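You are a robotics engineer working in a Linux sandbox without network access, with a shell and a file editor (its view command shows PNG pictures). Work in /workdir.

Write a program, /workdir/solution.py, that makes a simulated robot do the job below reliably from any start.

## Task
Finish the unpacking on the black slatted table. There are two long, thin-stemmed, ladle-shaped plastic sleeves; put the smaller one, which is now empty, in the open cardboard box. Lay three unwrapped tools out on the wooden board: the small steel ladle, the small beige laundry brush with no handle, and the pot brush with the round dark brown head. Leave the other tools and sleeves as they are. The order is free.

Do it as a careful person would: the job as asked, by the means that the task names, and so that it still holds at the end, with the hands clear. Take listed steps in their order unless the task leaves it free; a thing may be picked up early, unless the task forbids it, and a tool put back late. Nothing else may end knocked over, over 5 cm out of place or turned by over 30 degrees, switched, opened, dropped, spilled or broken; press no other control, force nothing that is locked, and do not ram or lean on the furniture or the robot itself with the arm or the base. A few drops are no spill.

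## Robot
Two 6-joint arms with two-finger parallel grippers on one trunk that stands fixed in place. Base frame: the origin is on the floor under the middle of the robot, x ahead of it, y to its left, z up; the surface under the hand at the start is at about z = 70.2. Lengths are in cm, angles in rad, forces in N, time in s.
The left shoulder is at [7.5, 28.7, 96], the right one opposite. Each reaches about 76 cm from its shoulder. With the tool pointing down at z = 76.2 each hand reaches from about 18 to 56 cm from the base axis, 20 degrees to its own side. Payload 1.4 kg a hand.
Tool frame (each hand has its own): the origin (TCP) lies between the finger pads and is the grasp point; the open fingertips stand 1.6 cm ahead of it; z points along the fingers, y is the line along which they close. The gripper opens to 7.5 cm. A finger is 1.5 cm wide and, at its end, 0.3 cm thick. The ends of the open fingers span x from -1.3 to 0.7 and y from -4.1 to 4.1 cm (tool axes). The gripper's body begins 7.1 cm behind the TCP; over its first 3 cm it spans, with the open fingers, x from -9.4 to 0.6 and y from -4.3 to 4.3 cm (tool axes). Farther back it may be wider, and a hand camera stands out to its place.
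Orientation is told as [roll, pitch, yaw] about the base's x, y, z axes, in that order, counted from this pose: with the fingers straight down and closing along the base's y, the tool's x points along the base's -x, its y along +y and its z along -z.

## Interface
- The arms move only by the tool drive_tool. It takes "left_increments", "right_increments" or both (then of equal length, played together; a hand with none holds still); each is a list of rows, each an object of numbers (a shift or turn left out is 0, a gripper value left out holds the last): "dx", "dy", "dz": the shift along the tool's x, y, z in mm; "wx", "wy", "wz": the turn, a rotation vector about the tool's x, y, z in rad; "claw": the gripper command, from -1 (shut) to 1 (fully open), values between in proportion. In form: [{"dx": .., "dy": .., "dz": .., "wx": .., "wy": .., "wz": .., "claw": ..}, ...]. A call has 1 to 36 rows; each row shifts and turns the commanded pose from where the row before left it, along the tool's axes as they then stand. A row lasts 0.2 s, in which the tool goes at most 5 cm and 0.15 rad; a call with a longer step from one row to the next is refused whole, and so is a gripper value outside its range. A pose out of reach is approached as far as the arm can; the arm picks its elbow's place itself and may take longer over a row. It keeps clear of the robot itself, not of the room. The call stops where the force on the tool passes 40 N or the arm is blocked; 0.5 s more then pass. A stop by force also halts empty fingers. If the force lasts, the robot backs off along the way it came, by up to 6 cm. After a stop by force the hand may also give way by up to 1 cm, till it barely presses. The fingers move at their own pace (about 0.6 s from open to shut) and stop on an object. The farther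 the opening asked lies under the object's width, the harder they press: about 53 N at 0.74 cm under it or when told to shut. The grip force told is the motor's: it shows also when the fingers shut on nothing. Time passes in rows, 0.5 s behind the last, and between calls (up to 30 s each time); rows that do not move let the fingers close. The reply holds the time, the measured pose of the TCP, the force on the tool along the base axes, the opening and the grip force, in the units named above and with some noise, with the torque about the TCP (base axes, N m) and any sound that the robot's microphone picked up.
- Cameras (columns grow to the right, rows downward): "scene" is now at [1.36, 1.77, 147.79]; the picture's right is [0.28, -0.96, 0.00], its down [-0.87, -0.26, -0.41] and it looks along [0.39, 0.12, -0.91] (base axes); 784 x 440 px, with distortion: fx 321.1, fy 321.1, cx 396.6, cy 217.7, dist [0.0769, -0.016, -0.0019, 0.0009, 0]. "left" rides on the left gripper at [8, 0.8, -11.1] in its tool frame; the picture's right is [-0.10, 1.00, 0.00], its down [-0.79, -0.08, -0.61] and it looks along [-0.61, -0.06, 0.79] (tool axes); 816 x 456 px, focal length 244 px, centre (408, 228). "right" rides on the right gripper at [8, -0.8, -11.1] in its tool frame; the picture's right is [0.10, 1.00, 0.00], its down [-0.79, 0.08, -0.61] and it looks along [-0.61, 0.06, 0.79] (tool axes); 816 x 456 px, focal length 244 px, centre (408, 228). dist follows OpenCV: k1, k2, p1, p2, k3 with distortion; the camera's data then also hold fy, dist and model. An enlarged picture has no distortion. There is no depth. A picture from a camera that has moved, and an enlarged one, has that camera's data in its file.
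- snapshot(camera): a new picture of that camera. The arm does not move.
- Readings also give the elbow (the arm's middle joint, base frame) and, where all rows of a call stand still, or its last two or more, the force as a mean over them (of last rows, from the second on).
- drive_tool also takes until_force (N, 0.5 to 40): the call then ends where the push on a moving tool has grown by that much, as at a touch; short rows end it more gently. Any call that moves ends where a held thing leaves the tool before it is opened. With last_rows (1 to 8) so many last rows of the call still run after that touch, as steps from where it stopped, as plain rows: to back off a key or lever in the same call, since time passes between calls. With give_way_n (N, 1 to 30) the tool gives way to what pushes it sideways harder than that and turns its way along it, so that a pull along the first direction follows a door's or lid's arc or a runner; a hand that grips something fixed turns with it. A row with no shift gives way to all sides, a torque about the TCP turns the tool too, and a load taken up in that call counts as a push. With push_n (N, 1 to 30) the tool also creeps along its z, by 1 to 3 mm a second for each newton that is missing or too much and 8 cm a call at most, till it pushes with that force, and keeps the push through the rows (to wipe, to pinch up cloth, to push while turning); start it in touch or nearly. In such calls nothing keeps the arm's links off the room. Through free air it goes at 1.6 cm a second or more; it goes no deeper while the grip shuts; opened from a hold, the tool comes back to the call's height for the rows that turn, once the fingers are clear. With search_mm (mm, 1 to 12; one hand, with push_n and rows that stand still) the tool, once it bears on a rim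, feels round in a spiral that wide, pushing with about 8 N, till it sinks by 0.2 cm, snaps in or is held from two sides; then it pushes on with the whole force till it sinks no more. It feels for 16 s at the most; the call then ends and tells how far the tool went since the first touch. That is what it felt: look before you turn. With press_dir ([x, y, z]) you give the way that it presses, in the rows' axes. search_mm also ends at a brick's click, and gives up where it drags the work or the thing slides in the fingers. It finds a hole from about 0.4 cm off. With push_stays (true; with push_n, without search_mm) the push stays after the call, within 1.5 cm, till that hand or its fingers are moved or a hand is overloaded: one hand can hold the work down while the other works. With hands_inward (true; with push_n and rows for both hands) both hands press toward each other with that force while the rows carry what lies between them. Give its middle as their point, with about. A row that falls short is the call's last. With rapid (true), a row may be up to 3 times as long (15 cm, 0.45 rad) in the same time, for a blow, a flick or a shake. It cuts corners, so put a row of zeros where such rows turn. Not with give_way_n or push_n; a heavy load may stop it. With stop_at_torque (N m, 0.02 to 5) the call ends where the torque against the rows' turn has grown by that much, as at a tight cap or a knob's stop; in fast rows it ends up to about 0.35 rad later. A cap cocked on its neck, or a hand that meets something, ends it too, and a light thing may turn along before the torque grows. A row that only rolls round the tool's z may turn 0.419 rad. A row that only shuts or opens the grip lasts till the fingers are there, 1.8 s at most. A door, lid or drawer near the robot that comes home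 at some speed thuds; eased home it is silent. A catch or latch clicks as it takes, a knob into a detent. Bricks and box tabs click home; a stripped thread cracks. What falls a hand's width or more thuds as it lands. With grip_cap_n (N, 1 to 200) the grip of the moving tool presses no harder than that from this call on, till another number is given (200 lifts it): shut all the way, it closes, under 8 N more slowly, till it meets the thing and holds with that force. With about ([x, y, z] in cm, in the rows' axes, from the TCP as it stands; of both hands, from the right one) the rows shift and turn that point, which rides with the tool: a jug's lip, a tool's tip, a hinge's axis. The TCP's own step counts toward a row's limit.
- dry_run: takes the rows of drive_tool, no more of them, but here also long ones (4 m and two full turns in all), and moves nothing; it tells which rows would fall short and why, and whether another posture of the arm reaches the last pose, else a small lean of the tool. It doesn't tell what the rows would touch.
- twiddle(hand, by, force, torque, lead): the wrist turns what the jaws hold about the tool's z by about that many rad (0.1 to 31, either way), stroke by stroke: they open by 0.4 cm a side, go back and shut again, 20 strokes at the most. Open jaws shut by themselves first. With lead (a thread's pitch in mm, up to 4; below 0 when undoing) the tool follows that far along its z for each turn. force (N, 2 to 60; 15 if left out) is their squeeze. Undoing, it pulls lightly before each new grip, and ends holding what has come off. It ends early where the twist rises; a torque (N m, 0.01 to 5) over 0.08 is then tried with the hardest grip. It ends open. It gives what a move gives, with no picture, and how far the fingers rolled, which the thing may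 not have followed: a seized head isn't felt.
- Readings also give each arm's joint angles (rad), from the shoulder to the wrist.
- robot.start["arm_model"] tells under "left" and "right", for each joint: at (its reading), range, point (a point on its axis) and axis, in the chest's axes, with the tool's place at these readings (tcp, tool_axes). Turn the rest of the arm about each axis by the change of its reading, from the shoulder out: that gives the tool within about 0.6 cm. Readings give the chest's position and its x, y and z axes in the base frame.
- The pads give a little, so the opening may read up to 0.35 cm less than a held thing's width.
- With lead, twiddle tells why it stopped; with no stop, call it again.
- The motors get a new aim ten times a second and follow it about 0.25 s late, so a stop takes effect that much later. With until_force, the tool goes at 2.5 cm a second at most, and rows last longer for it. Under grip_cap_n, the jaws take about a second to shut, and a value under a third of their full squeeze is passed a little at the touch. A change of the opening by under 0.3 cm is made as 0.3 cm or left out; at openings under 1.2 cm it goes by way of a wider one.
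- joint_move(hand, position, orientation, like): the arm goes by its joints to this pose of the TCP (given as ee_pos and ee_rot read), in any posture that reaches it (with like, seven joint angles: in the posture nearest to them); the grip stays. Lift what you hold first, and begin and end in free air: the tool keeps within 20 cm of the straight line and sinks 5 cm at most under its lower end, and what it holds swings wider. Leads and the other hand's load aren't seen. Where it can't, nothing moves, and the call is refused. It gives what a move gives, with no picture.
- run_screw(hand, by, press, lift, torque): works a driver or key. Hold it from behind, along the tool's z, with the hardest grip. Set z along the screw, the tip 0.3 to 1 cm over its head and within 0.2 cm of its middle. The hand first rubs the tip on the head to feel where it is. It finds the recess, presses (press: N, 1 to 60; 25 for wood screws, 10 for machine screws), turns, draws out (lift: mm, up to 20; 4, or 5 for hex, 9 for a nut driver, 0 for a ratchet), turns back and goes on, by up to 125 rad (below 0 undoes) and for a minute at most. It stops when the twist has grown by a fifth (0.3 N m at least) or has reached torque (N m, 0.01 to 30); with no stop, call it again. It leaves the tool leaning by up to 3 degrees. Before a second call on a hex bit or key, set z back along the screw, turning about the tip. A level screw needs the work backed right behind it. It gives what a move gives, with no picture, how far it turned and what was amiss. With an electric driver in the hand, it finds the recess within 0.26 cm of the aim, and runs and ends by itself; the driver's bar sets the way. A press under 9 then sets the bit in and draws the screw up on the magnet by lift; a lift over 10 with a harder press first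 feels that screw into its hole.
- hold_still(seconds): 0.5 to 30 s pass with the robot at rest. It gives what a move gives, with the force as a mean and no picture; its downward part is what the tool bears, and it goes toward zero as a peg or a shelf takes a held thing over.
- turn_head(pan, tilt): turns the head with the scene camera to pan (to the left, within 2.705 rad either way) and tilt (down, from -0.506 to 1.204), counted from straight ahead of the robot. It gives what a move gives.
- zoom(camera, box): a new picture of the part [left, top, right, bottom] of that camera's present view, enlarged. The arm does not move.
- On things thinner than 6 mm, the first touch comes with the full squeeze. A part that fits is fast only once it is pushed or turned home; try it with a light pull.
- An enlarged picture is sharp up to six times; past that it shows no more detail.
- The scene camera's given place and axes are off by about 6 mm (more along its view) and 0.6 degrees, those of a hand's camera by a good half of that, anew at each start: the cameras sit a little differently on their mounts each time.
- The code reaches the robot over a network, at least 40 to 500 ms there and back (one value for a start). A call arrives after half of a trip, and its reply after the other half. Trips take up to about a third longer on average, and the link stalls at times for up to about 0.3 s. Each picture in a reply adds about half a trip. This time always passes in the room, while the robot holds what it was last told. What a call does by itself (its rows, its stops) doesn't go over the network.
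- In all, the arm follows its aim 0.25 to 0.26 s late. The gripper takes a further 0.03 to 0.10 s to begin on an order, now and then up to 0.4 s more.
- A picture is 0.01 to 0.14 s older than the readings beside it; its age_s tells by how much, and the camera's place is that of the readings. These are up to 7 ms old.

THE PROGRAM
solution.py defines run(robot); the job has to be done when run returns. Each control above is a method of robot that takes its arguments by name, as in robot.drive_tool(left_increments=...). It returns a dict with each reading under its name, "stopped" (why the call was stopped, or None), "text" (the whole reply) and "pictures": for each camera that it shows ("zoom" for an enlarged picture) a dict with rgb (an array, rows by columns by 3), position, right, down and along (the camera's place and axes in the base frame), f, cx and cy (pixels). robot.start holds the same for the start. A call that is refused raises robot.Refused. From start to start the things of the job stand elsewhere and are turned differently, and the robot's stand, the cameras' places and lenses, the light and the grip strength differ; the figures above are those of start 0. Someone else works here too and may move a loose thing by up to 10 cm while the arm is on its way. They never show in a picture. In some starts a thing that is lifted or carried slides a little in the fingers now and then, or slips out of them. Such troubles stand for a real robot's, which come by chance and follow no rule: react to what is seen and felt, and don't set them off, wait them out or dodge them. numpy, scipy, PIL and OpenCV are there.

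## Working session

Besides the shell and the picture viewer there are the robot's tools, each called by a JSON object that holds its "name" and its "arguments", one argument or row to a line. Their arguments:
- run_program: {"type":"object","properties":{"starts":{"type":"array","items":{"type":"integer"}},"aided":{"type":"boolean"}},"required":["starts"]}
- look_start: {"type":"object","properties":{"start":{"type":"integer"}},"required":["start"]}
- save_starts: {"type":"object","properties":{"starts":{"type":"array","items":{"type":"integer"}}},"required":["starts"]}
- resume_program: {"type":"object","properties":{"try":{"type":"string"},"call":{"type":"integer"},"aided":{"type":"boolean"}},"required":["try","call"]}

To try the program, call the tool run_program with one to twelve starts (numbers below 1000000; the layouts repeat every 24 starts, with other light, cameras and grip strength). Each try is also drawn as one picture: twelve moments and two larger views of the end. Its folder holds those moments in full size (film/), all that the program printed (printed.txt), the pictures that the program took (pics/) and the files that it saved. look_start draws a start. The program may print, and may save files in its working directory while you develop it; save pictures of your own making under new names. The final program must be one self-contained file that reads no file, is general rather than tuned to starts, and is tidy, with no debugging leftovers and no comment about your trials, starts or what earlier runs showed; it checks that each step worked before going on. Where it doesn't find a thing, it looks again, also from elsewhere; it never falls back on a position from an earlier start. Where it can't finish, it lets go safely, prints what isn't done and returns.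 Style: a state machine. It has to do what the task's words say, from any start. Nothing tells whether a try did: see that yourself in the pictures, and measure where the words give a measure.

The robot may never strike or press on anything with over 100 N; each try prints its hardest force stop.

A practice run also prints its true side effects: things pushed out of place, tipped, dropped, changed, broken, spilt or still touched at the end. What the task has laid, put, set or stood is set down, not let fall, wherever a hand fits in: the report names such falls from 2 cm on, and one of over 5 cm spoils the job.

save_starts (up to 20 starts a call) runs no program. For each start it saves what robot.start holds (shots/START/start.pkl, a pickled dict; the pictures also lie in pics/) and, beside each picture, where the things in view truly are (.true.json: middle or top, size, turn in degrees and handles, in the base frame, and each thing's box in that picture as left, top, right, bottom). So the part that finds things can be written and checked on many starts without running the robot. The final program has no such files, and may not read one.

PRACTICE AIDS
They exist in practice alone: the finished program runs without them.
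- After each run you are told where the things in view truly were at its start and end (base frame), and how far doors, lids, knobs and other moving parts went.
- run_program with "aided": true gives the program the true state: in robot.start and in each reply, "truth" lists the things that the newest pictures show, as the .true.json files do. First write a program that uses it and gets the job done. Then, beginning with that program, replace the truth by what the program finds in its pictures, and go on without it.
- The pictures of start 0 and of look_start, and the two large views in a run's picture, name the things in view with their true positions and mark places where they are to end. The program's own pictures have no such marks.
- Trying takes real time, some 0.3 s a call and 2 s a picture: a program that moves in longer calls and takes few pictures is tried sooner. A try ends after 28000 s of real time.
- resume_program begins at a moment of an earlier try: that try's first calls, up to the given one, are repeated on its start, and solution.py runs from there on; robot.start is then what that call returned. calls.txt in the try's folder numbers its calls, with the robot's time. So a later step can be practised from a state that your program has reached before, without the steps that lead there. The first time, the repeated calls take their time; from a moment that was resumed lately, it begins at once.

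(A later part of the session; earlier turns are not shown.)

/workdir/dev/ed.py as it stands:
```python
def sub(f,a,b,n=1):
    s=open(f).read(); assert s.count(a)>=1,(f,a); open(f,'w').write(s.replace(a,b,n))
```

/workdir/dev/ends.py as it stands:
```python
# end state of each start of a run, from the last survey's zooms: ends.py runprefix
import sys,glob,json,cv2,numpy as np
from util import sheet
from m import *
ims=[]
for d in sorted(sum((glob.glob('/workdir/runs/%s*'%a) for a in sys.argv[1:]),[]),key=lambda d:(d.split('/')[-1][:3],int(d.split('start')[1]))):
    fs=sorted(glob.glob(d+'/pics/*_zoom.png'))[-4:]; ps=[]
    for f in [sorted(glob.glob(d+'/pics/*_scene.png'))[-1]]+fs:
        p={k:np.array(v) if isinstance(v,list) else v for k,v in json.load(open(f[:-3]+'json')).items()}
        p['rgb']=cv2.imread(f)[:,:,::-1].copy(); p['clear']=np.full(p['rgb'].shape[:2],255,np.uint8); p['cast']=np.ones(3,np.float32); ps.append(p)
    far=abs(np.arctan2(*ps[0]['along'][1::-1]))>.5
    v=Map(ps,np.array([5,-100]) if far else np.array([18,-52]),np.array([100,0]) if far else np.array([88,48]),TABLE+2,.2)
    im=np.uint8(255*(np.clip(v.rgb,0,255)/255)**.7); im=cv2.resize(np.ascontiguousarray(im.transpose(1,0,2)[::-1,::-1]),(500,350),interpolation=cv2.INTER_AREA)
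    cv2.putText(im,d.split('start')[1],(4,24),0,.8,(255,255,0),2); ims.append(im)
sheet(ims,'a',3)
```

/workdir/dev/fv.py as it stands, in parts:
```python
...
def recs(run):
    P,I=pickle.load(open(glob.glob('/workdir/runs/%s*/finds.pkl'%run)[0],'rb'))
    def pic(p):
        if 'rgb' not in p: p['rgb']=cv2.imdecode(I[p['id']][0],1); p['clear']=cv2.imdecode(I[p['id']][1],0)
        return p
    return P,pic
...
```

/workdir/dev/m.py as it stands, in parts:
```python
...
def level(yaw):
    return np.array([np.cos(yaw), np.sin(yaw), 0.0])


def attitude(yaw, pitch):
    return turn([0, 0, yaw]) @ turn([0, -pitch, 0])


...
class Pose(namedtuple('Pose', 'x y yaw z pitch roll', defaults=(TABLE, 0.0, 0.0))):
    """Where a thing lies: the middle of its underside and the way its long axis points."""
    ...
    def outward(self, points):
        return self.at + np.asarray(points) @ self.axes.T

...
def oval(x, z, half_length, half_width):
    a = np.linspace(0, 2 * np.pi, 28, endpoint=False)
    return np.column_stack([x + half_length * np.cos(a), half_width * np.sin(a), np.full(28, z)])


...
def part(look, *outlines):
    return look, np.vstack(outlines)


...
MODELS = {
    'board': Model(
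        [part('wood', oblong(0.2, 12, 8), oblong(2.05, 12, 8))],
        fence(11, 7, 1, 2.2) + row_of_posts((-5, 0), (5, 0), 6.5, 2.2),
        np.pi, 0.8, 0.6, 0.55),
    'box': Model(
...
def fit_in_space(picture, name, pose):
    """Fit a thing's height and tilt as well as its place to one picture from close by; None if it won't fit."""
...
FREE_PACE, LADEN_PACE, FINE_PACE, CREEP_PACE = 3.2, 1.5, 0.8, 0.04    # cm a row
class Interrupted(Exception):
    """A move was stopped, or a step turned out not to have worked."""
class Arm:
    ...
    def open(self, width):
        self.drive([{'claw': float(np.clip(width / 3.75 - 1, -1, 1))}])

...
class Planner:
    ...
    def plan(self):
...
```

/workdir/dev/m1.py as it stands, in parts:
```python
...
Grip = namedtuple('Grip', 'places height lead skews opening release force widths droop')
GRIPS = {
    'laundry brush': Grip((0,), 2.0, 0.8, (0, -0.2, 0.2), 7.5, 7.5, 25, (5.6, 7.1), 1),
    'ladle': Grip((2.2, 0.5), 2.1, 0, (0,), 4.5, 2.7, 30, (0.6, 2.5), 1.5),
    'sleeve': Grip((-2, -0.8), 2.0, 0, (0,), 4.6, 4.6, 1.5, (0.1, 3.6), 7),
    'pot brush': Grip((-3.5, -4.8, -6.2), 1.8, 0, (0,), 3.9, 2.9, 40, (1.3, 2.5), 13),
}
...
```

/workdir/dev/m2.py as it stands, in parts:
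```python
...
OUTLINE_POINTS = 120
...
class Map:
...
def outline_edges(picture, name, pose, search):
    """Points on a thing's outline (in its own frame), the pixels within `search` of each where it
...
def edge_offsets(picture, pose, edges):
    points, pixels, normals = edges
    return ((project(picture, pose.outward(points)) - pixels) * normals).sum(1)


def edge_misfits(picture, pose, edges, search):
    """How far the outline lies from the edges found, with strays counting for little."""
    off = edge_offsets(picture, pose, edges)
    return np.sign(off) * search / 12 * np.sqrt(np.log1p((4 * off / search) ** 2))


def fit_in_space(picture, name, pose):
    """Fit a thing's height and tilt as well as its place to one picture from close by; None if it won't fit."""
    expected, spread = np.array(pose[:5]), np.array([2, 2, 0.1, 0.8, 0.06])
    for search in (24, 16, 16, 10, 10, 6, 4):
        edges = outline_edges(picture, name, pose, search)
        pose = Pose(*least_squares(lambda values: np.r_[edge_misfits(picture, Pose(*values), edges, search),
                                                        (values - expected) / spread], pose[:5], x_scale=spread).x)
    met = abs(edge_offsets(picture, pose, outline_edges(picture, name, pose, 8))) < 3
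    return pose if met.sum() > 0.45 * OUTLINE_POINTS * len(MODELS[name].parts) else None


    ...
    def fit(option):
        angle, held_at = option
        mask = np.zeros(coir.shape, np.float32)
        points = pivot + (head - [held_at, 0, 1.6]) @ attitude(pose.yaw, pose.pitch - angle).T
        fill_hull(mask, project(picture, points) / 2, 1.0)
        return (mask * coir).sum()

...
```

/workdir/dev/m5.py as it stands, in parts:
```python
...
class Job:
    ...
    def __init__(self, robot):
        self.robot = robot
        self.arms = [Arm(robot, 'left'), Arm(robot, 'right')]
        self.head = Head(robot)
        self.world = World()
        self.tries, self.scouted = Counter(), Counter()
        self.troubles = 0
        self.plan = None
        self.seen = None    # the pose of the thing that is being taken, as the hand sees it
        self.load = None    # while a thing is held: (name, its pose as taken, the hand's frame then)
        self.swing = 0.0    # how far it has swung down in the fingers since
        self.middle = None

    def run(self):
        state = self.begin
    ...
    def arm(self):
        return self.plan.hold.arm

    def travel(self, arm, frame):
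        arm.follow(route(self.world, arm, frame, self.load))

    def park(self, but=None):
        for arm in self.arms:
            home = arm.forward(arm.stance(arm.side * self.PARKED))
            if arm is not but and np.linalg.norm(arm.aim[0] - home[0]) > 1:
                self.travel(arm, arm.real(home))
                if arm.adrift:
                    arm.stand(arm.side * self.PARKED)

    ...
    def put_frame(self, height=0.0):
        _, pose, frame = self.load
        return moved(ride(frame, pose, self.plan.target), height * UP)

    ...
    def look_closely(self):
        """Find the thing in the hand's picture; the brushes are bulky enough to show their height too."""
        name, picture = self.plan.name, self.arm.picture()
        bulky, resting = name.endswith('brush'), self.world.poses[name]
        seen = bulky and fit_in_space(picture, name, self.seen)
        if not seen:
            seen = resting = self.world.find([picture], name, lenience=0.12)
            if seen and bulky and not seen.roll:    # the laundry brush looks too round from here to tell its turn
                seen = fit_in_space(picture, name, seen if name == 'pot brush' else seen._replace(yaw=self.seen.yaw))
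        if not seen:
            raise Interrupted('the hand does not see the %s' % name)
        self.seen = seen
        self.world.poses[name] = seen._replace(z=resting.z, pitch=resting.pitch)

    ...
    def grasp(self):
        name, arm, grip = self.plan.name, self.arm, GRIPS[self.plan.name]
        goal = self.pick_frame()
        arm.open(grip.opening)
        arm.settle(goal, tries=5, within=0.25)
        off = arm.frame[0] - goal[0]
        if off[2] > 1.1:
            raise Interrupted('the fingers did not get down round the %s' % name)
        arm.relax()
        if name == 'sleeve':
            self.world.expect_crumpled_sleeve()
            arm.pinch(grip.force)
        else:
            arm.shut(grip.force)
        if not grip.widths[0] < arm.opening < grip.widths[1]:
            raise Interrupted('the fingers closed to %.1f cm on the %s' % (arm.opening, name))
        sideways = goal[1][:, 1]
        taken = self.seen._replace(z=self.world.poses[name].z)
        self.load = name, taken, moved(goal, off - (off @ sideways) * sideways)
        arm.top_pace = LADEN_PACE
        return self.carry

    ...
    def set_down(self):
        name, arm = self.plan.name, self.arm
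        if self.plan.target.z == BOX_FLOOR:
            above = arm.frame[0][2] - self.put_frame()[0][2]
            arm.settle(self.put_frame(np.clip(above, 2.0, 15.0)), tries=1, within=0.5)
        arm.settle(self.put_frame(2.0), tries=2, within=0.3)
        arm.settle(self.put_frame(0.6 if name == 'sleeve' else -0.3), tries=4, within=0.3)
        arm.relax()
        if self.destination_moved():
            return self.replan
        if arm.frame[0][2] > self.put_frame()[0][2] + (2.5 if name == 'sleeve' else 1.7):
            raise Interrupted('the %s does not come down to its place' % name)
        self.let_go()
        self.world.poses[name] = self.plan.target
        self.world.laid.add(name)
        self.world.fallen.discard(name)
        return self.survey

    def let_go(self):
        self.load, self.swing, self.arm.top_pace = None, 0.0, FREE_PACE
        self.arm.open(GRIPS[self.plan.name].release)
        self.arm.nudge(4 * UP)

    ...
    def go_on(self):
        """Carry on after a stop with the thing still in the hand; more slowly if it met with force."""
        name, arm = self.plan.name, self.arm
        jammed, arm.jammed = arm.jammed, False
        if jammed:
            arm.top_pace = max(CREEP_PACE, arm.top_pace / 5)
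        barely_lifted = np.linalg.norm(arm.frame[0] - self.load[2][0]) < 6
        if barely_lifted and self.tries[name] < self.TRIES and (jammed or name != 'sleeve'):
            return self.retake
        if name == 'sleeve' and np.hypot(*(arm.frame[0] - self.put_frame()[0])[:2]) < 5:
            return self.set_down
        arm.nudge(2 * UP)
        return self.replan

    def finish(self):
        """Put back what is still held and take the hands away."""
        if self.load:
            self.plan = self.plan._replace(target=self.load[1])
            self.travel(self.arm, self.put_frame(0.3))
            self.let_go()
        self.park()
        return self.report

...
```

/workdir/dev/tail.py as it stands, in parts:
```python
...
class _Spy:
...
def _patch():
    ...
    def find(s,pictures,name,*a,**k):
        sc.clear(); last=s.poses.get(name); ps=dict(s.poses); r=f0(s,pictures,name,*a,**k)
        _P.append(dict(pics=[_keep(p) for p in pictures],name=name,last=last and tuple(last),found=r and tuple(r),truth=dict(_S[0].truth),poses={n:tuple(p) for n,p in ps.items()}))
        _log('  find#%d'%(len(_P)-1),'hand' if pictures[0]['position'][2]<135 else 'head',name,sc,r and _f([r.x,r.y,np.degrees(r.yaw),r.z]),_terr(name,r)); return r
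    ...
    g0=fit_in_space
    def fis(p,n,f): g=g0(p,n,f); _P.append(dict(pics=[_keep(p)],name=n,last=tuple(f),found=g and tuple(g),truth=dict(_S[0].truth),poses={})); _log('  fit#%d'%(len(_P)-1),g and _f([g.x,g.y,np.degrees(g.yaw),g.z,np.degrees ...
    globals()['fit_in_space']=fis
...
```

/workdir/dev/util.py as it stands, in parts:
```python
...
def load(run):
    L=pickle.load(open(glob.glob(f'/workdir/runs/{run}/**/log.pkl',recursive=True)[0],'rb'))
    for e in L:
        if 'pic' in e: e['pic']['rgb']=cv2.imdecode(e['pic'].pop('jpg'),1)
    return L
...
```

```bash
cd /workdir/dev; cat > t20.py <<'E'
from fv import *
import m,os,time
D=[]
for r in sorted(glob.glob('../runs/04[58]_*')):
    run=os.path.basename(r); P,pic=recs(run)
    for prop in (1,0):
        fl=[(i,q) for i,q in enumerate(P) if q['name']=='pot brush' and q['pics'][0]['position'][2]<135 and q['last'] and len(q['last'])>4 and (abs(q['last'][4])>.2)==prop and q['found'] and not q['poses']]
        if len(fl)>1: q=fl[1][1]; D.append((prop,pic(q['pics'][0]),Pose(*q['last']),q['truth']['coir pot brush']))
for R,r2 in ((3.9,3),(4.1,3.2),(4.2,3.4)):
    MODELS['pot brush'].parts[1]=part('dark', *(oval(4.65, z, r, r) for z, r in ((0, r2), (0.8, R), (2.4, R), (3.2, r2)))) if R>3.9 else MODELS['pot brush'].parts[1]
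    E={0:[],1:[]}
    for prop,p,g,t in D:
        f=fit_in_space(p,'pot brush',g._replace(z=73.1 if prop else 70.2))
        if not f: print('none'); continue
        y=np.radians(t['yaw']); d=f.outward([0,0,1.6])-t['centre']; h=f.outward([-4,0,1.6])-(t['centre']-4*attitude(y,np.radians(t['tilt']))[:,0])
        E[prop].append([d@level(y),d[2],h@attitude(y,np.radians(t['tilt']))[:,2],np.degrees(f.pitch)])
    for k in (1,0): print(R,'propped' if k else 'flat   ',np.round(np.mean(E[k],0),2),np.round(np.std(E[k],0),2))
E
python3 t20.py
```

```text
3.9 propped [-0.58  0.23  0.48 15.81] [0.45 0.68 0.65 1.06]
3.9 flat    [-0.63  0.81  0.86 -0.82] [0.52 0.33 0.31 1.76]
4.1 propped [-0.38  0.14  0.37 15.15] [0.4  0.68 0.64 1.15]
4.1 flat    [-0.48  0.63  0.81 -2.63] [0.36 0.24 0.27 1.32]
4.2 propped [-0.16  0.12  0.3  15.  ] [0.4  0.67 0.65 1.16]
4.2 flat    [-0.44  0.57  0.78 -2.93] [0.35 0.23 0.27 1.32]
```

```bash
cd /workdir/dev; for n in 45 47 52; do echo == $n; grep -B7 -A1 "SHIFT dispatch" ../runs/048_start$n/log.txt | grep -v "find#" | sed 's/  */ /g' | cut -c1-150; grep -m1 "head box" ../runs/048_start$n/log.txt; done; grep -h "SHIFT" ../runs/04[58]*/log.txt | grep -v "red-h\|dispatch" | cut -c1-130
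```

```text
== 45
147 301.1 settle [69.3 21.1 76.7] off tool-xy/z [0.05 0.03 -0.08] rot [-0.2 -0.1 -0.1] lag [0.4 0.0 1.0]
148 301.1 fit#55 [73.2 21.9 15.1 72.4 16.3] err [0.0 -0.4 -0.9]
151 304.5 settle [69.5 20.8 76.6] off tool-xy/z [-0.15 0.01 -0.69] rot [0.2 0.2 0.3] lag [0.0 0.1 -0.1]
151 304.5 GRASP
154 308.3 settle [69.5 20.8 73.2] off tool-xy/z [0.04 -0.08 0.08] rot [0.1 -0.5 -0.0] lag [0.3 -0.0 0.9]
155 310.2 shut 1.86
155 310.2 CARRY
156 318.6 SHIFT dispatch carton [-0.7 0.1 0.0] [17.14, -58.9, 100.82] [58.02, 5.78, 96.96]
158 326.3 swing#56 [0.0 -3.5] true tilt 4
  4   9.2   find#1 head box [0.69] [35.9 15.6 167.4 70.2] err [0.6 0.1 -0.6]
== 47
132 268.5 fit#54 [72.4 33.0 16.8 72.7 14.8] err [-0.8 0.8 0.8]
134 272.3 settle [67.5 31.5 76.6] off tool-xy/z [-0.01 0.02 -0.04] rot [-0.3 0.1 -0.0] lag [-0.4 -0.2 -0.9]
135 272.3 fit#55 [72.5 32.1 15.9 72.4 15.1] err [-0.6 -0.1 -0.1]
138 275.8 settle [67.6 30.7 76.3] off tool-xy/z [0.36 -0.12 0.69] rot [0.4 -0.8 -0.1] lag [0.1 0.3 0.7]
139 275.8 fit#56 [72.6 31.8 15.8 72.3 15.1] err [-0.6 -0.4 -0.2]
140 277.3 settle [67.7 30.4 76.2] off tool-xy/z [0.01 -0.03 -0.13] rot [-0.0 0.1 0.2] lag [0.1 0.3 0.5]
140 277.3 GRASP
143 280.9 SHIFT dispatch carton [-0.3 -0.1 0.0] [17.09, -58.73, 101.01] [67.69, 30.29, 73.38]
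143 280.9 settle [67.7 30.4 72.8] off tool-xy/z [0.06 -0.15 0.11] rot [0.1 -0.4 0.0] lag [0.5 0.1 1.3]
145 283.5 shut 1.86
145 283.5 CARRY
146 291.5 SHIFT dispatch carton [-0.3 -0.1 0.0] [17.07, -58.74, 101.02] [59.96, 14.95, 97.64]
149 300.5 swing#57 [0.0 -4.8] true tilt 8
  4  11.3   find#1 head box [0.84] [35.6 19.6 3.0 70.2] err [0.4 -0.2 0.0]
== 52
 97 198.1 CARRY
100 209.2 moved#36 box stays 0.32 [0.32] err [0.6 0.6 0.7]
100 209.2 SET_DOWN
101 212.1 settle [38.6 13.4 87.6] off tool-xy/z [-0.10 -0.25 -0.20] rot [0.4 0.3 -0.3] lag [-0.0 -0.1 0.4]
103 218.1 settle [38.6 13.4 74.6] off tool-xy/z [-0.04 -0.03 -0.32] rot [-0.1 -0.0 0.1] lag [-0.1 0.2 0.3]
105 220.0 settle [38.6 13.4 73.2] off tool-xy/z [-0.08 0.05 -0.13] rot [-0.1 -0.1 -0.1] lag [-0.2 0.3 0.5]
106 220.0 moved#37 box stays 0.50 [0.5] err [0.6 0.6 0.7]
107 223.1 SHIFT dispatch carton [0.6 1.6 0.0] [38.69, 13.41, 73.03] [17.21, 58.79, 101.1]
108 224.9 SURVEY
  4   9.5   find#1 head box [0.85] [38.7 13.4 2.0 70.2] err [1.4 0.9 0.0]
 71 166.2 SHIFT wooden board [-0.5 0.1 0.0] [57.69, -29.15, 72.86] [17.3, 58.73, 101.23]
245 508.4 SHIFT nylon pot brush [-0.1 0.6 0.0] [17.27, -58.92, 100.87] [71.8, 25.32, 73.19]
```

```bash
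cd /workdir/dev; cat > e9.py <<'E'
from ed import sub
sub('m1.py',"Grip((-3.5, -4.8, -6.2), 1.8, 0, (0,), 3.9, 2.9, 40,","Grip((-3.5, -4.8, -6.2), 2.2, 0, (0,), 3.4, 2.9, 40,")
sub('m2.py','''def fit_in_space(picture, name, pose):
    """Fit a thing's height and tilt as well as its place to one picture from close by; None if it won't fit."""
    expected, spread = np.array(pose[:5]), np.array([2, 2, 0.1, 0.8, 0.06])
    for search in (24, 16, 16, 10, 10, 6, 4):
        edges = outline_edges(picture, name, pose, search)
        pose = Pose(*least_squares(lambda values: np.r_[edge_misfits(picture, Pose(*values), edges, search),
                                                        (values - expected) / spread], pose[:5], x_scale=spread).x)
    met = abs(edge_offsets(picture, pose, outline_edges(picture, name, pose, 8))) < 3
    return pose if met.sum() > 0.45 * OUTLINE_POINTS * len(MODELS[name].parts) else None
''','''def fit_in_space(picture, name, guess, play):
    """Fit a thing's place, and within some play its height and tilt, to one picture from close by."""
    spread = np.array([2, 2, 0.1, play, play / 13])

    def misfits(values):
        return np.r_[edge_misfits(picture, Pose(*values), edges, search), (values - guess[:5]) / spread]

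    for aside in (0, -1.5, 1.5, -3, 3):
        pose = Pose(*guess.outward([0, aside, 0])[:2], *guess[2:])
        for search in (24, 16, 16, 10, 10, 6, 4):
            edges = outline_edges(picture, name, pose, search)
            pose = Pose(*least_squares(misfits, pose[:5], x_scale=spread).x)
        met = abs(edge_offsets(picture, pose, outline_edges(picture, name, pose, 8))) < 3
        if met.sum() > 0.45 * OUTLINE_POINTS * len(MODELS[name].parts):
            return pose
    return None
''')
sub('m5.py','''        seen = bulky and fit_in_space(picture, name, self.seen)
        if not seen:
            seen = resting = self.world.find([picture], name, lenience=0.12)
            if seen and bulky and not seen.roll:    # the laundry brush looks too round from here to tell its turn
                seen = fit_in_space(picture, name, seen if name == 'pot brush' else seen._replace(yaw=self.seen.yaw))
''','''        play = 0.04 if name == 'pot brush' and name in self.world.laid - self.world.fallen else 0.8
        seen = bulky and fit_in_space(picture, name, self.seen, play)
        if not seen:
            seen = resting = self.world.find([picture], name, lenience=0.12)
            if seen and name == 'laundry brush' and not seen.roll:    # too round from here to tell its turn
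                seen = seen._replace(yaw=self.seen.yaw)
                seen = fit_in_space(picture, name, seen, play) or seen
            elif seen and name == 'pot brush':
                seen = fit_in_space(picture, name, seen, play)
''')
sub('m5.py','''            raise Interrupted('the fingers did not get down round the %s' % name)
''','''            raise Interrupted('the fingers did not get down round the %s' % name)
        if off[2] < -0.5 and self.world.poses[name].pitch:
            raise Interrupted('the fingers went down to what lies under the %s' % name)
''')
sub('m5.py','''        self.arm.open(GRIPS[self.plan.name].release)
''','''        self.arm.open(max(GRIPS[self.plan.name].release, self.arm.opening))
''')
sub('m5.py','''            raise Interrupted('the %s does not come down to its place' % name)
''','''            self.balks += 1
            raise Interrupted('the %s does not come down to its place' % name)
''')
sub('m5.py','''        self.middle = None

    def run''','''        self.balks = 0      # how often it would not go down where it was brought
        self.middle = None

    def run''')
sub('m5.py','''        self.load, self.swing, self.arm.top_pace = None, 0.0, FREE_PACE
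''','''        self.load, self.swing, self.balks, self.arm.top_pace = None, 0.0, 0, FREE_PACE
''')
sub('m5.py','''        if name == 'sleeve' and np.hypot(*(arm.frame''','''        if self.balks > 1:
            self.put_back()
            return self.survey
        if name == 'sleeve' and np.hypot(*(arm.frame''')
sub('m5.py','''    def finish(self):
        """Put back what is still held and take the hands away."""
        if self.load:
            self.plan = self.plan._replace(target=self.load[1])
            self.travel(self.arm, self.put_frame(0.3))
            self.let_go()
        self.park()
''','''    def put_back(self):
        self.plan = self.plan._replace(target=self.load[1])
        self.travel(self.arm, self.put_frame(0.3))
        self.let_go()

    def finish(self):
        """Put back what is still held and take the hands away."""
        if self.load:
            self.put_back()
        self.park()
''')
sub('tail.py',"def fis(p,n,f): g=g0(p,n,f);","def fis(p,n,f,pl): g=g0(p,n,f,pl);")
E
python3 e9.py; cat mk.sh; sh mk.sh; cat t11.py; ls ../shots/1/pics ../shots/109/pics; cat ../shots/1/pics/000_scene.true.json | python3 -c "
import json,sys
j=json.load(sys.stdin); j=j if isinstance(j,list) else j.get('things',j)
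for t in j: print(t['name'],t.get('centre'),t.get('yaw'),t.get('size'))"
```

```text
cd /workdir/dev; cat m1.py m2.py m3.py m4.py m5.py > m.py
if [ "$1" = final ]; then cp m.py ../solution.py; else cat m.py tail.py > ../solution.py; fi
from tq import *
P,pic=recs('041_start1')
w=World(); R_=np.radians
w.poses={'board':Pose(76.4,-36.8,R_(135)),'box':Pose(48.7,-76.2,R_(-128)),'sleeve':Pose(45,-40.1,R_(138.5)),'ladle':Pose(71.6,-58.3,R_(134)),'laundry brush':Pose(47.9,-20.4,R_(15)),'pot brush':Pose(11.2,-49.3,R_(151),**PROPPED),'cup':Pose(73.9,-17.4,0)}
ps=[pic(P[1]['pics'][0])]; w.map_table(ps,Pose(40,-35,0))
if __name__=='__main__':
  for n in Job.ORDER:
    for i in range(3):
        t=time.time(); pl=Planner(w,arms,n); p=pl.plan(); print(n,len(pl.holds(w.poses[n])),show(p),'%.1f'%(time.time()-t))
        if not p: break
        w.poses[n]=p.target
        if w.in_place(n): break
  for n in Job.ORDER:
    if w.in_place(n): continue
    pose=w.poses[n]; pl=Planner(w,arms,n); out=[]
    for place,skew,flip,lean in product(pl.grip.places+((3.5,) if n=='ladle' else ()),(0,.2,-.2),(0,np.pi),np.radians(np.arange(-20,75,4))):
        arm=arms[1];h=Hold(arm,place,flip+skew,lean); f=hold_frame(n,pose,h); e=arm.ease(f); Pk=hand_pucks(f,pl.grip.opening); rs=[room(Pk[k:k+1],pl.posts) for k in range(len(Pk))]
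        out.append((min(e,min(rs)),n,place,round(np.degrees(flip+skew)),round(np.degrees(lean)),round(e,2),round(min(rs),2),int(np.argmin(rs)),np.round(arm.inverse(f)[0],2)))
    for o in sorted(out,key=lambda o:-o[0])[:5]: print(*o[1:])
../shots/1/pics:
000_left.json
000_left.png
000_left.true.json
000_right.json
000_right.png
000_right.true.json
000_scene.json
000_scene.png
000_scene.true.json

../shots/109/pics:
000_left.json
000_left.png
000_left.true.json
000_right.json
000_right.png
000_right.true.json
000_scene.json
000_scene.png
000_scene.true.json
sauce ladle sleeve [45.0, -40.1, 70.9] None None
dispatch carton [48.7, -76.2, 76.7] -128.0 [34.8, 22.7, 13.0]
sauce ladle [71.6, -58.3, 70.5] 134.0 [21.7, 5.9, 4.2]
wooden board [76.4, -36.8, 71.3] 135.0 [24.0, 16.0, 2.2]
laundry brush [47.9, -20.4, 71.4] -36.0 [8.0, 6.4, 2.4]
coir pot brush [10.8, -49.1, 74.6] 151.0 [17.5, 8.0, 3.3]
nylon pot brush [17.9, -46.0, 73.9] 139.0 [26.9, 8.0, 3.3]
laundry brush sleeve [33.0, -27.5, 71.8] None None
ladle sleeve [26.4, -30.2, 71.1] None None
skimmer [16.7, -41.0, 71.3] 150.0 [38.5, 9.0, 1.9]
sisal pot brush [18.2, -44.2, 71.9] 144.0 [23.9, 8.0, 3.3]
wok turner [17.7, -36.0, 71.1] 145.0 [36.6, 9.4, 3.4]
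laundry brush [32.6, -27.2, 71.4] 137.0 [8.0, 6.4, 2.4]
red-handled pot brush [13.7, -49.2, 71.6] 156.0 [23.5, 8.0, 3.3]
flat brush [43.8, -29.6, 71.5] 124.0 [14.6, 4.9, 0.9]
flat brush sleeve [44.0, -29.9, 71.0] None None
```

{"name": "look_start", "arguments": {
  "start": 73
}}

```text
time: 0.0
left_ee_pos: [30.56, 29.97, 102.25]
left_ee_rot: [0.002, -0.002, -0.007]
left_force: [-0.4, -0.4, 0.1]
left_moment: [0.01, -0.04, 0.05]
left_opening: 7.5
left_finger_force: 0.1
left_joint angles: [0.003, 0.077, 0.0, 1.576, 1.487, 1.573, -0.003]
left_elbow: [10.0, 30.01, 122.31]
right_ee_pos: [25.61, -29.93, 102.25]
right_ee_rot: [0.005, 0.0, -0.002]
right_force: [0.0, -0.1, 0.4]
right_moment: [0.0, 0.01, -0.03]
right_opening: 7.5
right_finger_force: 0.2
right_joint angles: [0.0, -0.11, 0.0, 1.759, 1.492, 1.566, 0.0]
right_elbow: [5.08, -29.99, 122.2]
chest position: [-0.0, -0.0, 96.0]
chest axes: [[1.0, 0.0, 0.0], [0.0, 1.0, 0.0], [0.0, 0.0, 1.0]]
head pan, tilt: [-1.058, 0.857]
pictures: runs/049_start73/pics/000_scene.png, runs/049_start73/pics/000_right.png, runs/049_start73/pics/000_left.png
```

View /workdir/runs/049_start73/pics/000_scene.png

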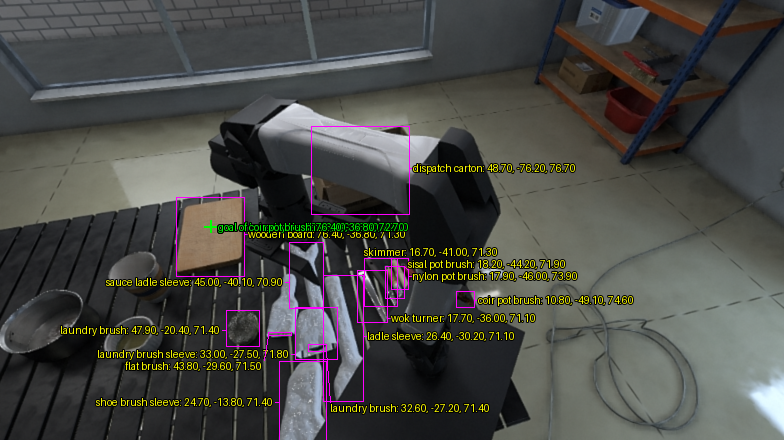

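View /workdir/runs/041_start1/film.png

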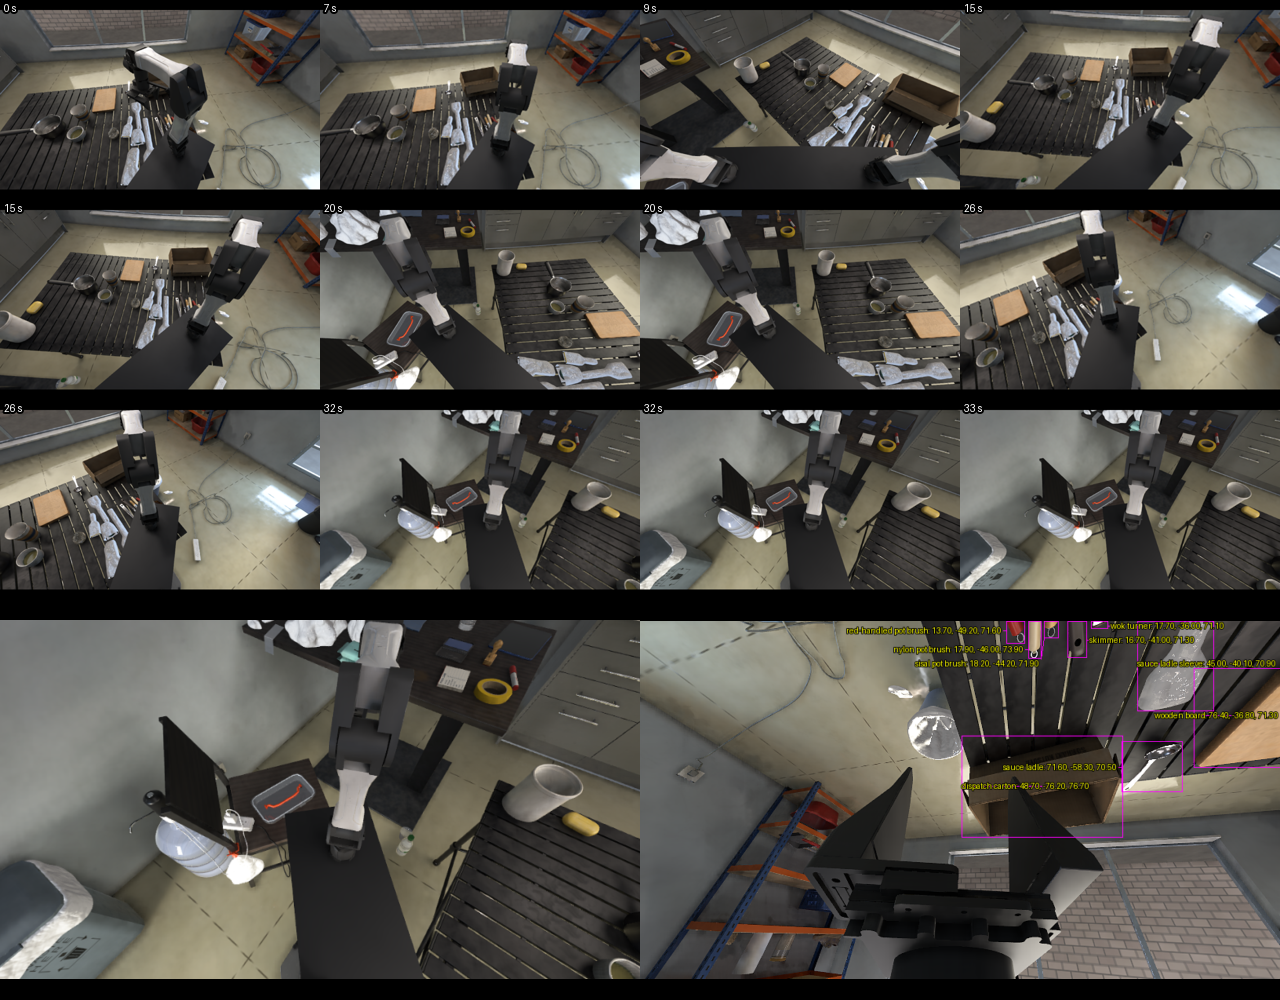

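{"name": "run_program", "arguments": {
  "starts": [44,48,54,55,56,57,58,59,60,61,62,63],
  "aided": true
}}

```text
start 44: the program ran to its end; ended at 339 s after 178 calls; force stops 0; side effects: none; picture: runs/050_start44/film.png
truly, at the start (base frame, cm): sauce ladle sleeve middle [59.9, -3.5, 70.9]; dispatch carton middle [36.5, 15.9, 76.7], turned 165.0 degrees; sauce ladle middle [29.3, -7.7, 70.6], turned -8.0 degrees; wooden board middle [40.0, -28.0, 71.3], turned 0.0 degrees; laundry brush middle [66.8, -22.6, 71.4], turned -41.0 degrees; coir pot brush middle [77.7, 27.1, 74.6], turned 16.0 degrees
truly, at the end (base frame, cm): sauce ladle sleeve middle [39.4, 14.7, 71.8]; dispatch carton middle [36.5, 15.9, 76.7], turned 165.0 degrees; sauce ladle middle [40.7, -23.1, 73.0], turned -6.0 degrees; wooden board middle [40.0, -28.0, 71.3], turned 0.0 degrees; laundry brush middle [33.3, -28.6, 73.6], turned 31.0 degrees; coir pot brush middle [41.1, -32.7, 74.0], turned 15.0 degrees
Done: the sleeve is in the box, the tools on the board.

start 48: the program ran to its end; ended at 406 s after 205 calls; force stops 0; side effects: none; picture: runs/050_start48/film.png
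truly, at the start (base frame, cm): sauce ladle sleeve middle [59.9, -3.5, 70.9]; dispatch carton middle [34.7, 16.8, 76.7], turned -90.0 degrees; sauce ladle middle [28.4, -12.7, 70.6], turned -1.0 degrees; wooden board middle [40.0, -28.0, 71.3], turned 0.0 degrees; laundry brush middle [61.0, -27.5, 71.4], turned -155.0 degrees; coir pot brush middle [77.7, 27.1, 74.6], turned 16.0 degrees; paper cup middle [55.5, -40.0, 75.8], turned -90.0 degrees
truly, at the end (base frame, cm): sauce ladle sleeve middle [35.5, 17.0, 71.8]; dispatch carton middle [34.7, 16.8, 76.7], turned -90.0 degrees; sauce ladle middle [41.2, -22.9, 73.0], turned -6.0 degrees; wooden board middle [40.0, -28.0, 71.3], turned 0.0 degrees; laundry brush middle [33.6, -28.4, 73.6], turned 159.0 degrees; coir pot brush middle [41.9, -31.9, 74.0], turned 14.0 degrees
Done: the sleeve is in the box, the tools on the board.

start 54: the program ran to its end; ended at 389 s after 173 calls; force stops 0; side effects: none; picture: runs/050_start54/film.png
truly, at the start (base frame, cm): sauce ladle sleeve middle [54.9, -8.5, 70.9]; dispatch carton middle [38.6, 17.6, 76.7], turned 88.0 degrees; sauce ladle middle [23.8, -9.9, 70.6], turned 20.0 degrees; wooden board middle [35.0, -33.0, 71.3], turned 0.0 degrees; laundry brush middle [60.6, -35.8, 71.4], turned -75.0 degrees; coir pot brush middle [72.7, 22.1, 74.6], turned 16.0 degrees; paper cup middle [50.5, -45.0, 75.8], turned -90.0 degrees
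truly, at the end (base frame, cm): sauce ladle sleeve middle [37.2, 20.5, 71.8]; dispatch carton middle [38.6, 17.6, 76.7], turned 88.0 degrees; sauce ladle middle [36.7, -28.1, 73.0], turned -7.0 degrees; wooden board middle [35.0, -33.0, 71.3], turned 0.0 degrees; laundry brush middle [27.4, -32.9, 73.6], turned -75.0 degrees; coir pot brush middle [36.0, -37.9, 74.0], turned 13.0 degrees; paper cup middle [50.5, -45.0, 75.8], turned -90.0 degrees
Done: the sleeve is in the box, the tools on the board.

start 55: the program ran to its end; ended at 377 s after 176 calls; force stops 0; side effects: none; picture: runs/050_start55/film.png
truly, at the start (base frame, cm): sauce ladle sleeve middle [54.9, -8.5, 70.9]; dispatch carton middle [31.8, 14.6, 76.7], turned -95.0 degrees; sauce ladle middle [24.1, -12.3, 70.6], turned -3.0 degrees; wooden board middle [35.0, -33.0, 71.3], turned 0.0 degrees; laundry brush middle [60.6, -35.8, 71.4], turned -68.0 degrees; coir pot brush middle [72.7, 22.1, 74.6], turned 16.0 degrees; paper cup middle [50.5, -45.0, 75.8], turned -90.0 degrees
truly, at the end (base frame, cm): sauce ladle sleeve middle [33.5, 13.9, 71.8]; dispatch carton middle [31.8, 14.6, 76.7], turned -95.0 degrees; sauce ladle middle [36.1, -28.4, 73.0], turned -7.0 degrees; wooden board middle [35.0, -33.0, 71.3], turned 0.0 degrees; laundry brush middle [27.2, -33.4, 73.6], turned -78.0 degrees; coir pot brush middle [35.9, -37.8, 74.0], turned 14.0 degrees; paper cup middle [50.5, -45.0, 75.8], turned -90.0 degrees
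Done: the sleeve is in the box, the tools on the board.

start 56: the program ran to its end; ended at 487 s after 196 calls; force stops 0; side effects: none; picture: runs/050_start56/film.png
truly, at the start (base frame, cm): sauce ladle sleeve middle [59.9, -3.5, 70.9]; dispatch carton middle [35.1, 22.7, 76.7], turned -85.0 degrees; sauce ladle middle [28.7, -12.9, 70.6], turned -22.0 degrees; wooden board middle [40.0, -28.0, 71.3], turned 0.0 degrees; laundry brush middle [71.9, -30.7, 71.4], turned 102.0 degrees; coir pot brush middle [77.7, 27.1, 74.6], turned 16.0 degrees; paper cup middle [55.5, -40.0, 75.8], turned -90.0 degrees
truly, at the end (base frame, cm): sauce ladle sleeve middle [35.2, 21.8, 71.8]; dispatch carton middle [35.1, 22.7, 76.7], turned -85.0 degrees; sauce ladle middle [41.0, -23.5, 73.0], turned -6.0 degrees; wooden board middle [40.0, -28.0, 71.3], turned 0.0 degrees; laundry brush middle [33.1, -28.7, 73.6], turned -15.0 degrees; coir pot brush middle [41.1, -33.0, 74.0], turned 14.0 degrees
Done: the sleeve is in the box, the tools on the board.

start 57: the program ran to its end; ended at 425 s after 176 calls; force stops 0; side effects: none; picture: runs/050_start57/film.png
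truly, at the start (base frame, cm): sauce ladle sleeve middle [54.9, 1.5, 70.9]; dispatch carton middle [28.2, 16.5, 76.7], turned -95.0 degrees; sauce ladle middle [35.5, -8.4, 70.8], turned 171.0 degrees; wooden board middle [35.0, -23.0, 71.3], turned 0.0 degrees; laundry brush middle [56.4, -15.2, 71.4], turned 170.0 degrees; coir pot brush middle [72.7, 32.1, 74.6], turned 16.0 degrees; paper cup middle [50.5, -35.0, 75.8], turned -90.0 degrees
truly, at the end (base frame, cm): sauce ladle sleeve middle [29.7, 16.9, 71.9]; dispatch carton middle [28.2, 16.5, 76.7], turned -95.0 degrees; sauce ladle middle [35.0, -18.8, 73.0], turned -173.0 degrees; wooden board middle [35.0, -23.0, 71.3], turned 0.0 degrees; laundry brush middle [34.0, -24.2, 73.6], turned 171.0 degrees; coir pot brush middle [39.2, -28.2, 74.0], turned 14.0 degrees
Done: the sleeve is in the box, the tools on the board.

start 58: the program ran to its end; ended at 286 s after 133 calls; force stops 0; side effects: none; picture: runs/050_start58/film.png
truly, at the start (base frame, cm): sauce ladle sleeve middle [54.9, 1.5, 70.9]; dispatch carton middle [26.9, 21.6, 76.7], turned 90.0 degrees; sauce ladle middle [27.4, -7.2, 70.8], turned -23.0 degrees; wooden board middle [35.0, -23.0, 71.3], turned 0.0 degrees; laundry brush middle [58.9, -17.7, 71.4], turned -113.0 degrees; coir pot brush middle [72.7, 32.1, 74.6], turned 16.0 degrees; paper cup middle [50.5, -35.0, 75.8], turned -90.0 degrees; burnt milk pan middle [57.0, -60.0, 75.1], turned -80.0 degrees; oil dish middle [63.5, -36.5, 72.5], turned -90.0 degrees
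truly, at the end (base frame, cm): sauce ladle sleeve middle [26.0, 20.4, 71.8]; dispatch carton middle [26.9, 21.6, 76.7], turned 90.0 degrees; sauce ladle middle [35.8, -17.5, 73.0], turned -9.0 degrees; wooden board middle [35.0, -23.0, 71.3], turned 0.0 degrees; laundry brush middle [30.6, -23.5, 73.6], turned 156.0 degrees; coir pot brush middle [39.7, -23.9, 74.0], turned -38.0 degrees
Done: the sleeve is in the box, the tools on the board.

start 59: the program ran to its end; ended at 380 s after 178 calls; force stops 0; side effects: none; picture: runs/050_start59/film.png
truly, at the start (base frame, cm): sauce ladle sleeve middle [59.9, -3.5, 70.9]; dispatch carton middle [32.2, 18.0, 76.7], turned 80.0 degrees; sauce ladle middle [28.8, -11.6, 70.6], turned -13.0 degrees; wooden board middle [40.0, -28.0, 71.3], turned 0.0 degrees; laundry brush middle [63.9, -19.6, 71.4], turned 174.0 degrees
truly, at the end (base frame, cm): sauce ladle sleeve middle [32.5, 20.9, 71.6]; dispatch carton middle [32.2, 18.0, 76.7], turned 80.0 degrees; sauce ladle middle [38.7, -27.6, 73.0], turned 35.0 degrees; wooden board middle [40.0, -28.0, 71.3], turned 0.0 degrees; laundry brush middle [33.1, -24.2, 73.6], turned 140.0 degrees; coir pot brush middle [42.7, -31.9, 74.0], turned 16.0 degrees
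Done: the sleeve is in the box, the tools on the board.

start 60: the program ran to its end; ended at 350 s after 169 calls; force stops 0; side effects: none; picture: runs/050_start60/film.png
truly, at the start (base frame, cm): sauce ladle sleeve middle [54.9, -8.5, 70.9]; dispatch carton middle [26.9, 15.4, 76.7], turned -90.0 degrees; sauce ladle middle [31.5, -12.8, 70.8], turned -174.0 degrees; wooden board middle [35.0, -33.0, 71.3], turned 0.0 degrees; laundry brush middle [64.7, -28.0, 71.4], turned 41.0 degrees; coir pot brush middle [72.7, 22.1, 74.6], turned 16.0 degrees; paper cup middle [50.5, -45.0, 75.8], turned -90.0 degrees
truly, at the end (base frame, cm): sauce ladle sleeve middle [27.6, 16.8, 71.8]; dispatch carton middle [26.9, 15.4, 76.7], turned -90.0 degrees; sauce ladle middle [34.3, -27.8, 73.0], turned -173.0 degrees; wooden board middle [35.0, -33.0, 71.3], turned 0.0 degrees; laundry brush middle [32.8, -32.9, 73.6], turned -28.0 degrees; coir pot brush middle [38.3, -37.9, 74.0], turned 14.0 degrees; paper cup middle [50.5, -45.0, 75.8], turned -90.0 degrees
Done: the sleeve is in the box, the tools on the board.

start 61: the program ran to its end; ended at 367 s after 192 calls; force stops 0; side effects: none; picture: runs/050_start61/film.png
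truly, at the start (base frame, cm): sauce ladle sleeve middle [54.9, -3.5, 70.9]; dispatch carton middle [34.4, 15.0, 76.7], turned -6.0 degrees; sauce ladle middle [23.3, -9.3, 70.6], turned 9.0 degrees; wooden board middle [35.0, -28.0, 71.3], turned 0.0 degrees; laundry brush middle [65.5, -20.0, 71.4], turned 67.0 degrees; coir pot brush middle [72.7, 27.1, 74.6], turned 16.0 degrees; paper cup middle [50.5, -40.0, 75.8], turned -90.0 degrees; oil dish middle [63.5, -41.5, 72.5], turned -90.0 degrees; flat brush sleeve middle [62.8, -10.0, 71.0]; red-handled pot brush middle [70.6, 25.1, 71.6], turned 21.0 degrees; nylon pot brush middle [69.8, 19.8, 73.9], turned 4.0 degrees; burnt milk pan middle [57.0, -65.0, 75.1], turned -80.0 degrees; skimmer middle [74.2, 17.2, 71.3], turned 15.0 degrees; sisal pot brush middle [70.8, 18.4, 71.9], turned 9.0 degrees; laundry brush sleeve middle [72.3, -3.9, 71.8]
truly, at the end (base frame, cm): sauce ladle sleeve middle [36.0, 13.9, 71.7]; dispatch carton middle [34.4, 15.0, 76.7], turned -6.0 degrees; sauce ladle middle [37.2, -22.9, 73.0], turned -6.0 degrees; wooden board middle [35.0, -28.0, 71.3], turned 0.0 degrees; laundry brush middle [28.6, -28.4, 73.6], turned 78.0 degrees; coir pot brush middle [38.0, -32.1, 74.0], turned 14.0 degrees; paper cup middle [50.5, -40.0, 75.8], turned -90.0 degrees
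Done: the sleeve is in the box, the tools on the board.

start 62: the program ran to its end; ended at 401 s after 221 calls; force stops 0; side effects: none; picture: runs/050_start62/film.png
truly, at the start (base frame, cm): sauce ladle sleeve middle [54.9, 1.5, 70.9]; dispatch carton middle [33.1, 18.9, 76.7], turned -2.0 degrees; sauce ladle middle [28.1, -4.6, 70.8], turned 149.0 degrees; wooden board middle [35.0, -23.0, 71.3], turned 0.0 degrees; laundry brush middle [62.5, -21.0, 71.4], turned -68.0 degrees; coir pot brush middle [72.7, 32.1, 74.6], turned 16.0 degrees; paper cup middle [50.5, -35.0, 75.8], turned -90.0 degrees; oil dish middle [63.5, -36.5, 72.5], turned -90.0 degrees; burnt milk pan middle [57.0, -60.0, 75.1], turned -80.0 degrees
truly, at the end (base frame, cm): sauce ladle sleeve middle [35.0, 19.0, 71.8]; dispatch carton middle [33.1, 18.9, 76.7], turned -2.0 degrees; sauce ladle middle [35.0, -18.6, 73.0], turned -174.0 degrees; wooden board middle [35.0, -23.0, 71.3], turned 0.0 degrees; laundry brush middle [34.1, -23.9, 73.6], turned -12.0 degrees; coir pot brush middle [38.9, -28.6, 74.0], turned 14.0 degrees
Interrupted in carry: stopped in row 9 (right hand): the held thing left the tool; the commanded pose is now the measured one
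Done: the sleeve is in the box, the tools on the board.

start 63: the program ran to its end; ended at 384 s after 196 calls; force stops 0; side effects: none; picture: runs/050_start63/film.png
truly, at the start (base frame, cm): sauce ladle sleeve middle [54.9, -8.5, 70.9]; dispatch carton middle [29.7, 11.8, 76.7], turned -90.0 degrees; sauce ladle middle [23.5, -14.1, 70.6], turned -26.0 degrees; wooden board middle [35.0, -33.0, 71.3], turned 0.0 degrees; laundry brush middle [64.0, -34.0, 71.4], turned 79.0 degrees; coir pot brush middle [72.7, 22.1, 74.6], turned 16.0 degrees; paper cup middle [50.5, -45.0, 75.8], turned -90.0 degrees
truly, at the end (base frame, cm): sauce ladle sleeve middle [31.7, 11.9, 71.7]; dispatch carton middle [29.7, 11.8, 76.7], turned -90.0 degrees; sauce ladle middle [35.7, -27.8, 73.0], turned -7.0 degrees; wooden board middle [35.0, -33.0, 71.3], turned 0.0 degrees; laundry brush middle [28.5, -32.9, 73.6], turned -148.0 degrees; coir pot brush middle [35.2, -36.9, 74.0], turned 15.0 degrees; paper cup middle [50.5, -45.0, 75.8], turned -90.0 degrees
Done: the sleeve is in the box, the tools on the board.
```

```bash
cd /workdir/dev; for r in ../runs/050_*; do awk -v n=$(basename $r) '/plan /{name=$0} /GRASP/{g=1} g&&/settle/{s=$0} g&&/SHIFT red/{sh=sh $7 $8 $9} g&&/shut|PRINT/{ if (name ~ /pot brush/) {split(name,a,"merit"); printf "%s %s %s | %s %s %s", n, substr(a[2],1,32), substr(s,index(s,"off")+13), $3,$4, sh; w=1}; g=0; sh=""} w&&/swing/{print " ",$4,$5,$8; w=0}' $r/log.txt | sed 's/  */ /g; s/rot \[[^]]*\]//'; done; grep "SHIFT" ../runs/050*/log.txt | grep -v red-h | cut -c1-120;  python3 ends.py 050
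```

```text
050_start44 0.80 place -4.8 head 0 lean 54 [0.02 0.01 -0.14]  lag [0.4 -0.0 1.0] | shut 1.88 [0.0 -4.8] 1
050_start44 0.99 place -3.5 head 0 lean 10 [0.01 -0.02 -0.16]  lag [0.2 0.1 0.2] | shut 1.85 [0.0 -3.5] 2
050_start48 0.97 place -6.2 head 0 lean 54 [0.10 -0.14 0.04]  lag [0.5 -0.2 1.2] | shut 1.92 [-0.10.40.0] [0.0 -6.2] 12
050_start48 0.99 place -3.5 head 0 lean 10 [0.10 0.02 0.07]  lag [0.4 0.1 0.5] | shut 1.86 [0.0 -3.5] 2
050_start54 1.47 place -3.5 head 0 lean 46 [-0.10 -0.07 0.17]  lag [0.0 0.0 0.7] | shut 1.83 [0.0 -3.5] 2
050_start54 0.99 place -3.5 head 0 lean 10 [0.17 0.08 0.09]  lag [0.3 -0.0 0.3] | shut 1.83 [0.0 -3.5] 5
050_start55 1.47 place -3.5 head 0 lean 46 [0.04 0.16 -0.02]  lag [0.2 -0.0 0.7] | shut 1.84 [0.0 -3.5] 8
050_start55 0.99 place -3.5 head 0 lean 10 [-0.01 0.04 0.15]  lag [0.2 0.3 0.4] | shut 1.84 [0.0 -3.5] 3
050_start56 0.97 place -6.2 head 0 lean 54 [0.17 -0.09 0.23]  lag [0.3 0.1 1.3] | shut 1.86 [0.0 -6.2] 3
050_start56 0.98 place -3.5 head 0 lean 10 [0.16 0.06 -0.03]  lag [0.4 0.2 0.3] | shut 1.83 [0.0 -3.5] 1
050_start57 1.23 place -3.5 head 0 lean 46 [0.08 -0.07 0.01]  lag [0.0 -0.1 0.6] | shut 1.83 [0.0 -3.5] 2
050_start57 0.14 place -6.2 head 0 lean -10 [0.01 0.01 -0.01]  lag [0.3 0.1 0.6] | shut 1.9 [0.0 -6.2] 5
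050_start58 0.12 place -3.5 head 0 lean 50 [-0.10 0.03 -0.16]  lag [-0.2 0.2 0.3] | shut 1.85 [0.0 -3.5] 0
050_start59 0.98 place -6.2 head 0 lean 54 [-0.04 -0.09 0.11]  lag [0.1 -0.1 0.7] | shut 1.88 [0.0 -6.2] 42
050_start59 0.99 place -3.5 head 0 lean 10 [-0.01 0.02 -0.11]  lag [0.2 0.3 0.3] | shut 1.84 [0.0 -3.5] 1
050_start60 1.43 place -3.5 head 0 lean 46 [0.04 -0.11 0.09]  lag [0.3 -0.2 1.0] | shut 1.84 [0.0 -3.5] 2
050_start60 0.73 place -6.2 head 0 lean 0 - [-0.07 0.01 -0.01]  lag [0.1 0.2 0.2] | shut 1.9 [0.0 -6.2] 1
050_start61 1.14 place -3.5 head 0 lean 46 [0.15 -0.07 0.11]  lag [0.2 -0.2 0.9] | shut 1.83 [0.0 -3.5] 3
050_start61 0.99 place -3.5 head 0 lean 10 [-0.12 -0.05 -0.06]  lag [0.0 0.2 0.4] | shut 1.84 [0.0 -3.5] 2
050_start62 1.47 place -3.5 head 0 lean 41 [-0.04 -0.03 0.23]  lag [-0.0 -0.5 0.7] | shut 1.84 [0.0 -3.5] 1
050_start62 0.05 place -4.8 head 0 lean -10 [-0.19 -0.11 0.07]  lag [0.0 -0.0 0.2] | shut 1.89 [0.0 -4.8] 3
050_start63 1.47 place -3.5 head 0 lean 46 [-0.06 -0.01 0.12]  lag [0.2 0.0 0.6] | shut 1.84 [0.0 -3.5] 1
050_start63 0.99 place -3.5 head 0 lean 10 [0.05 0.05 0.09]  lag [0.1 0.2 0.4] | shut 1.84 [0.0 -3.5] 1
```

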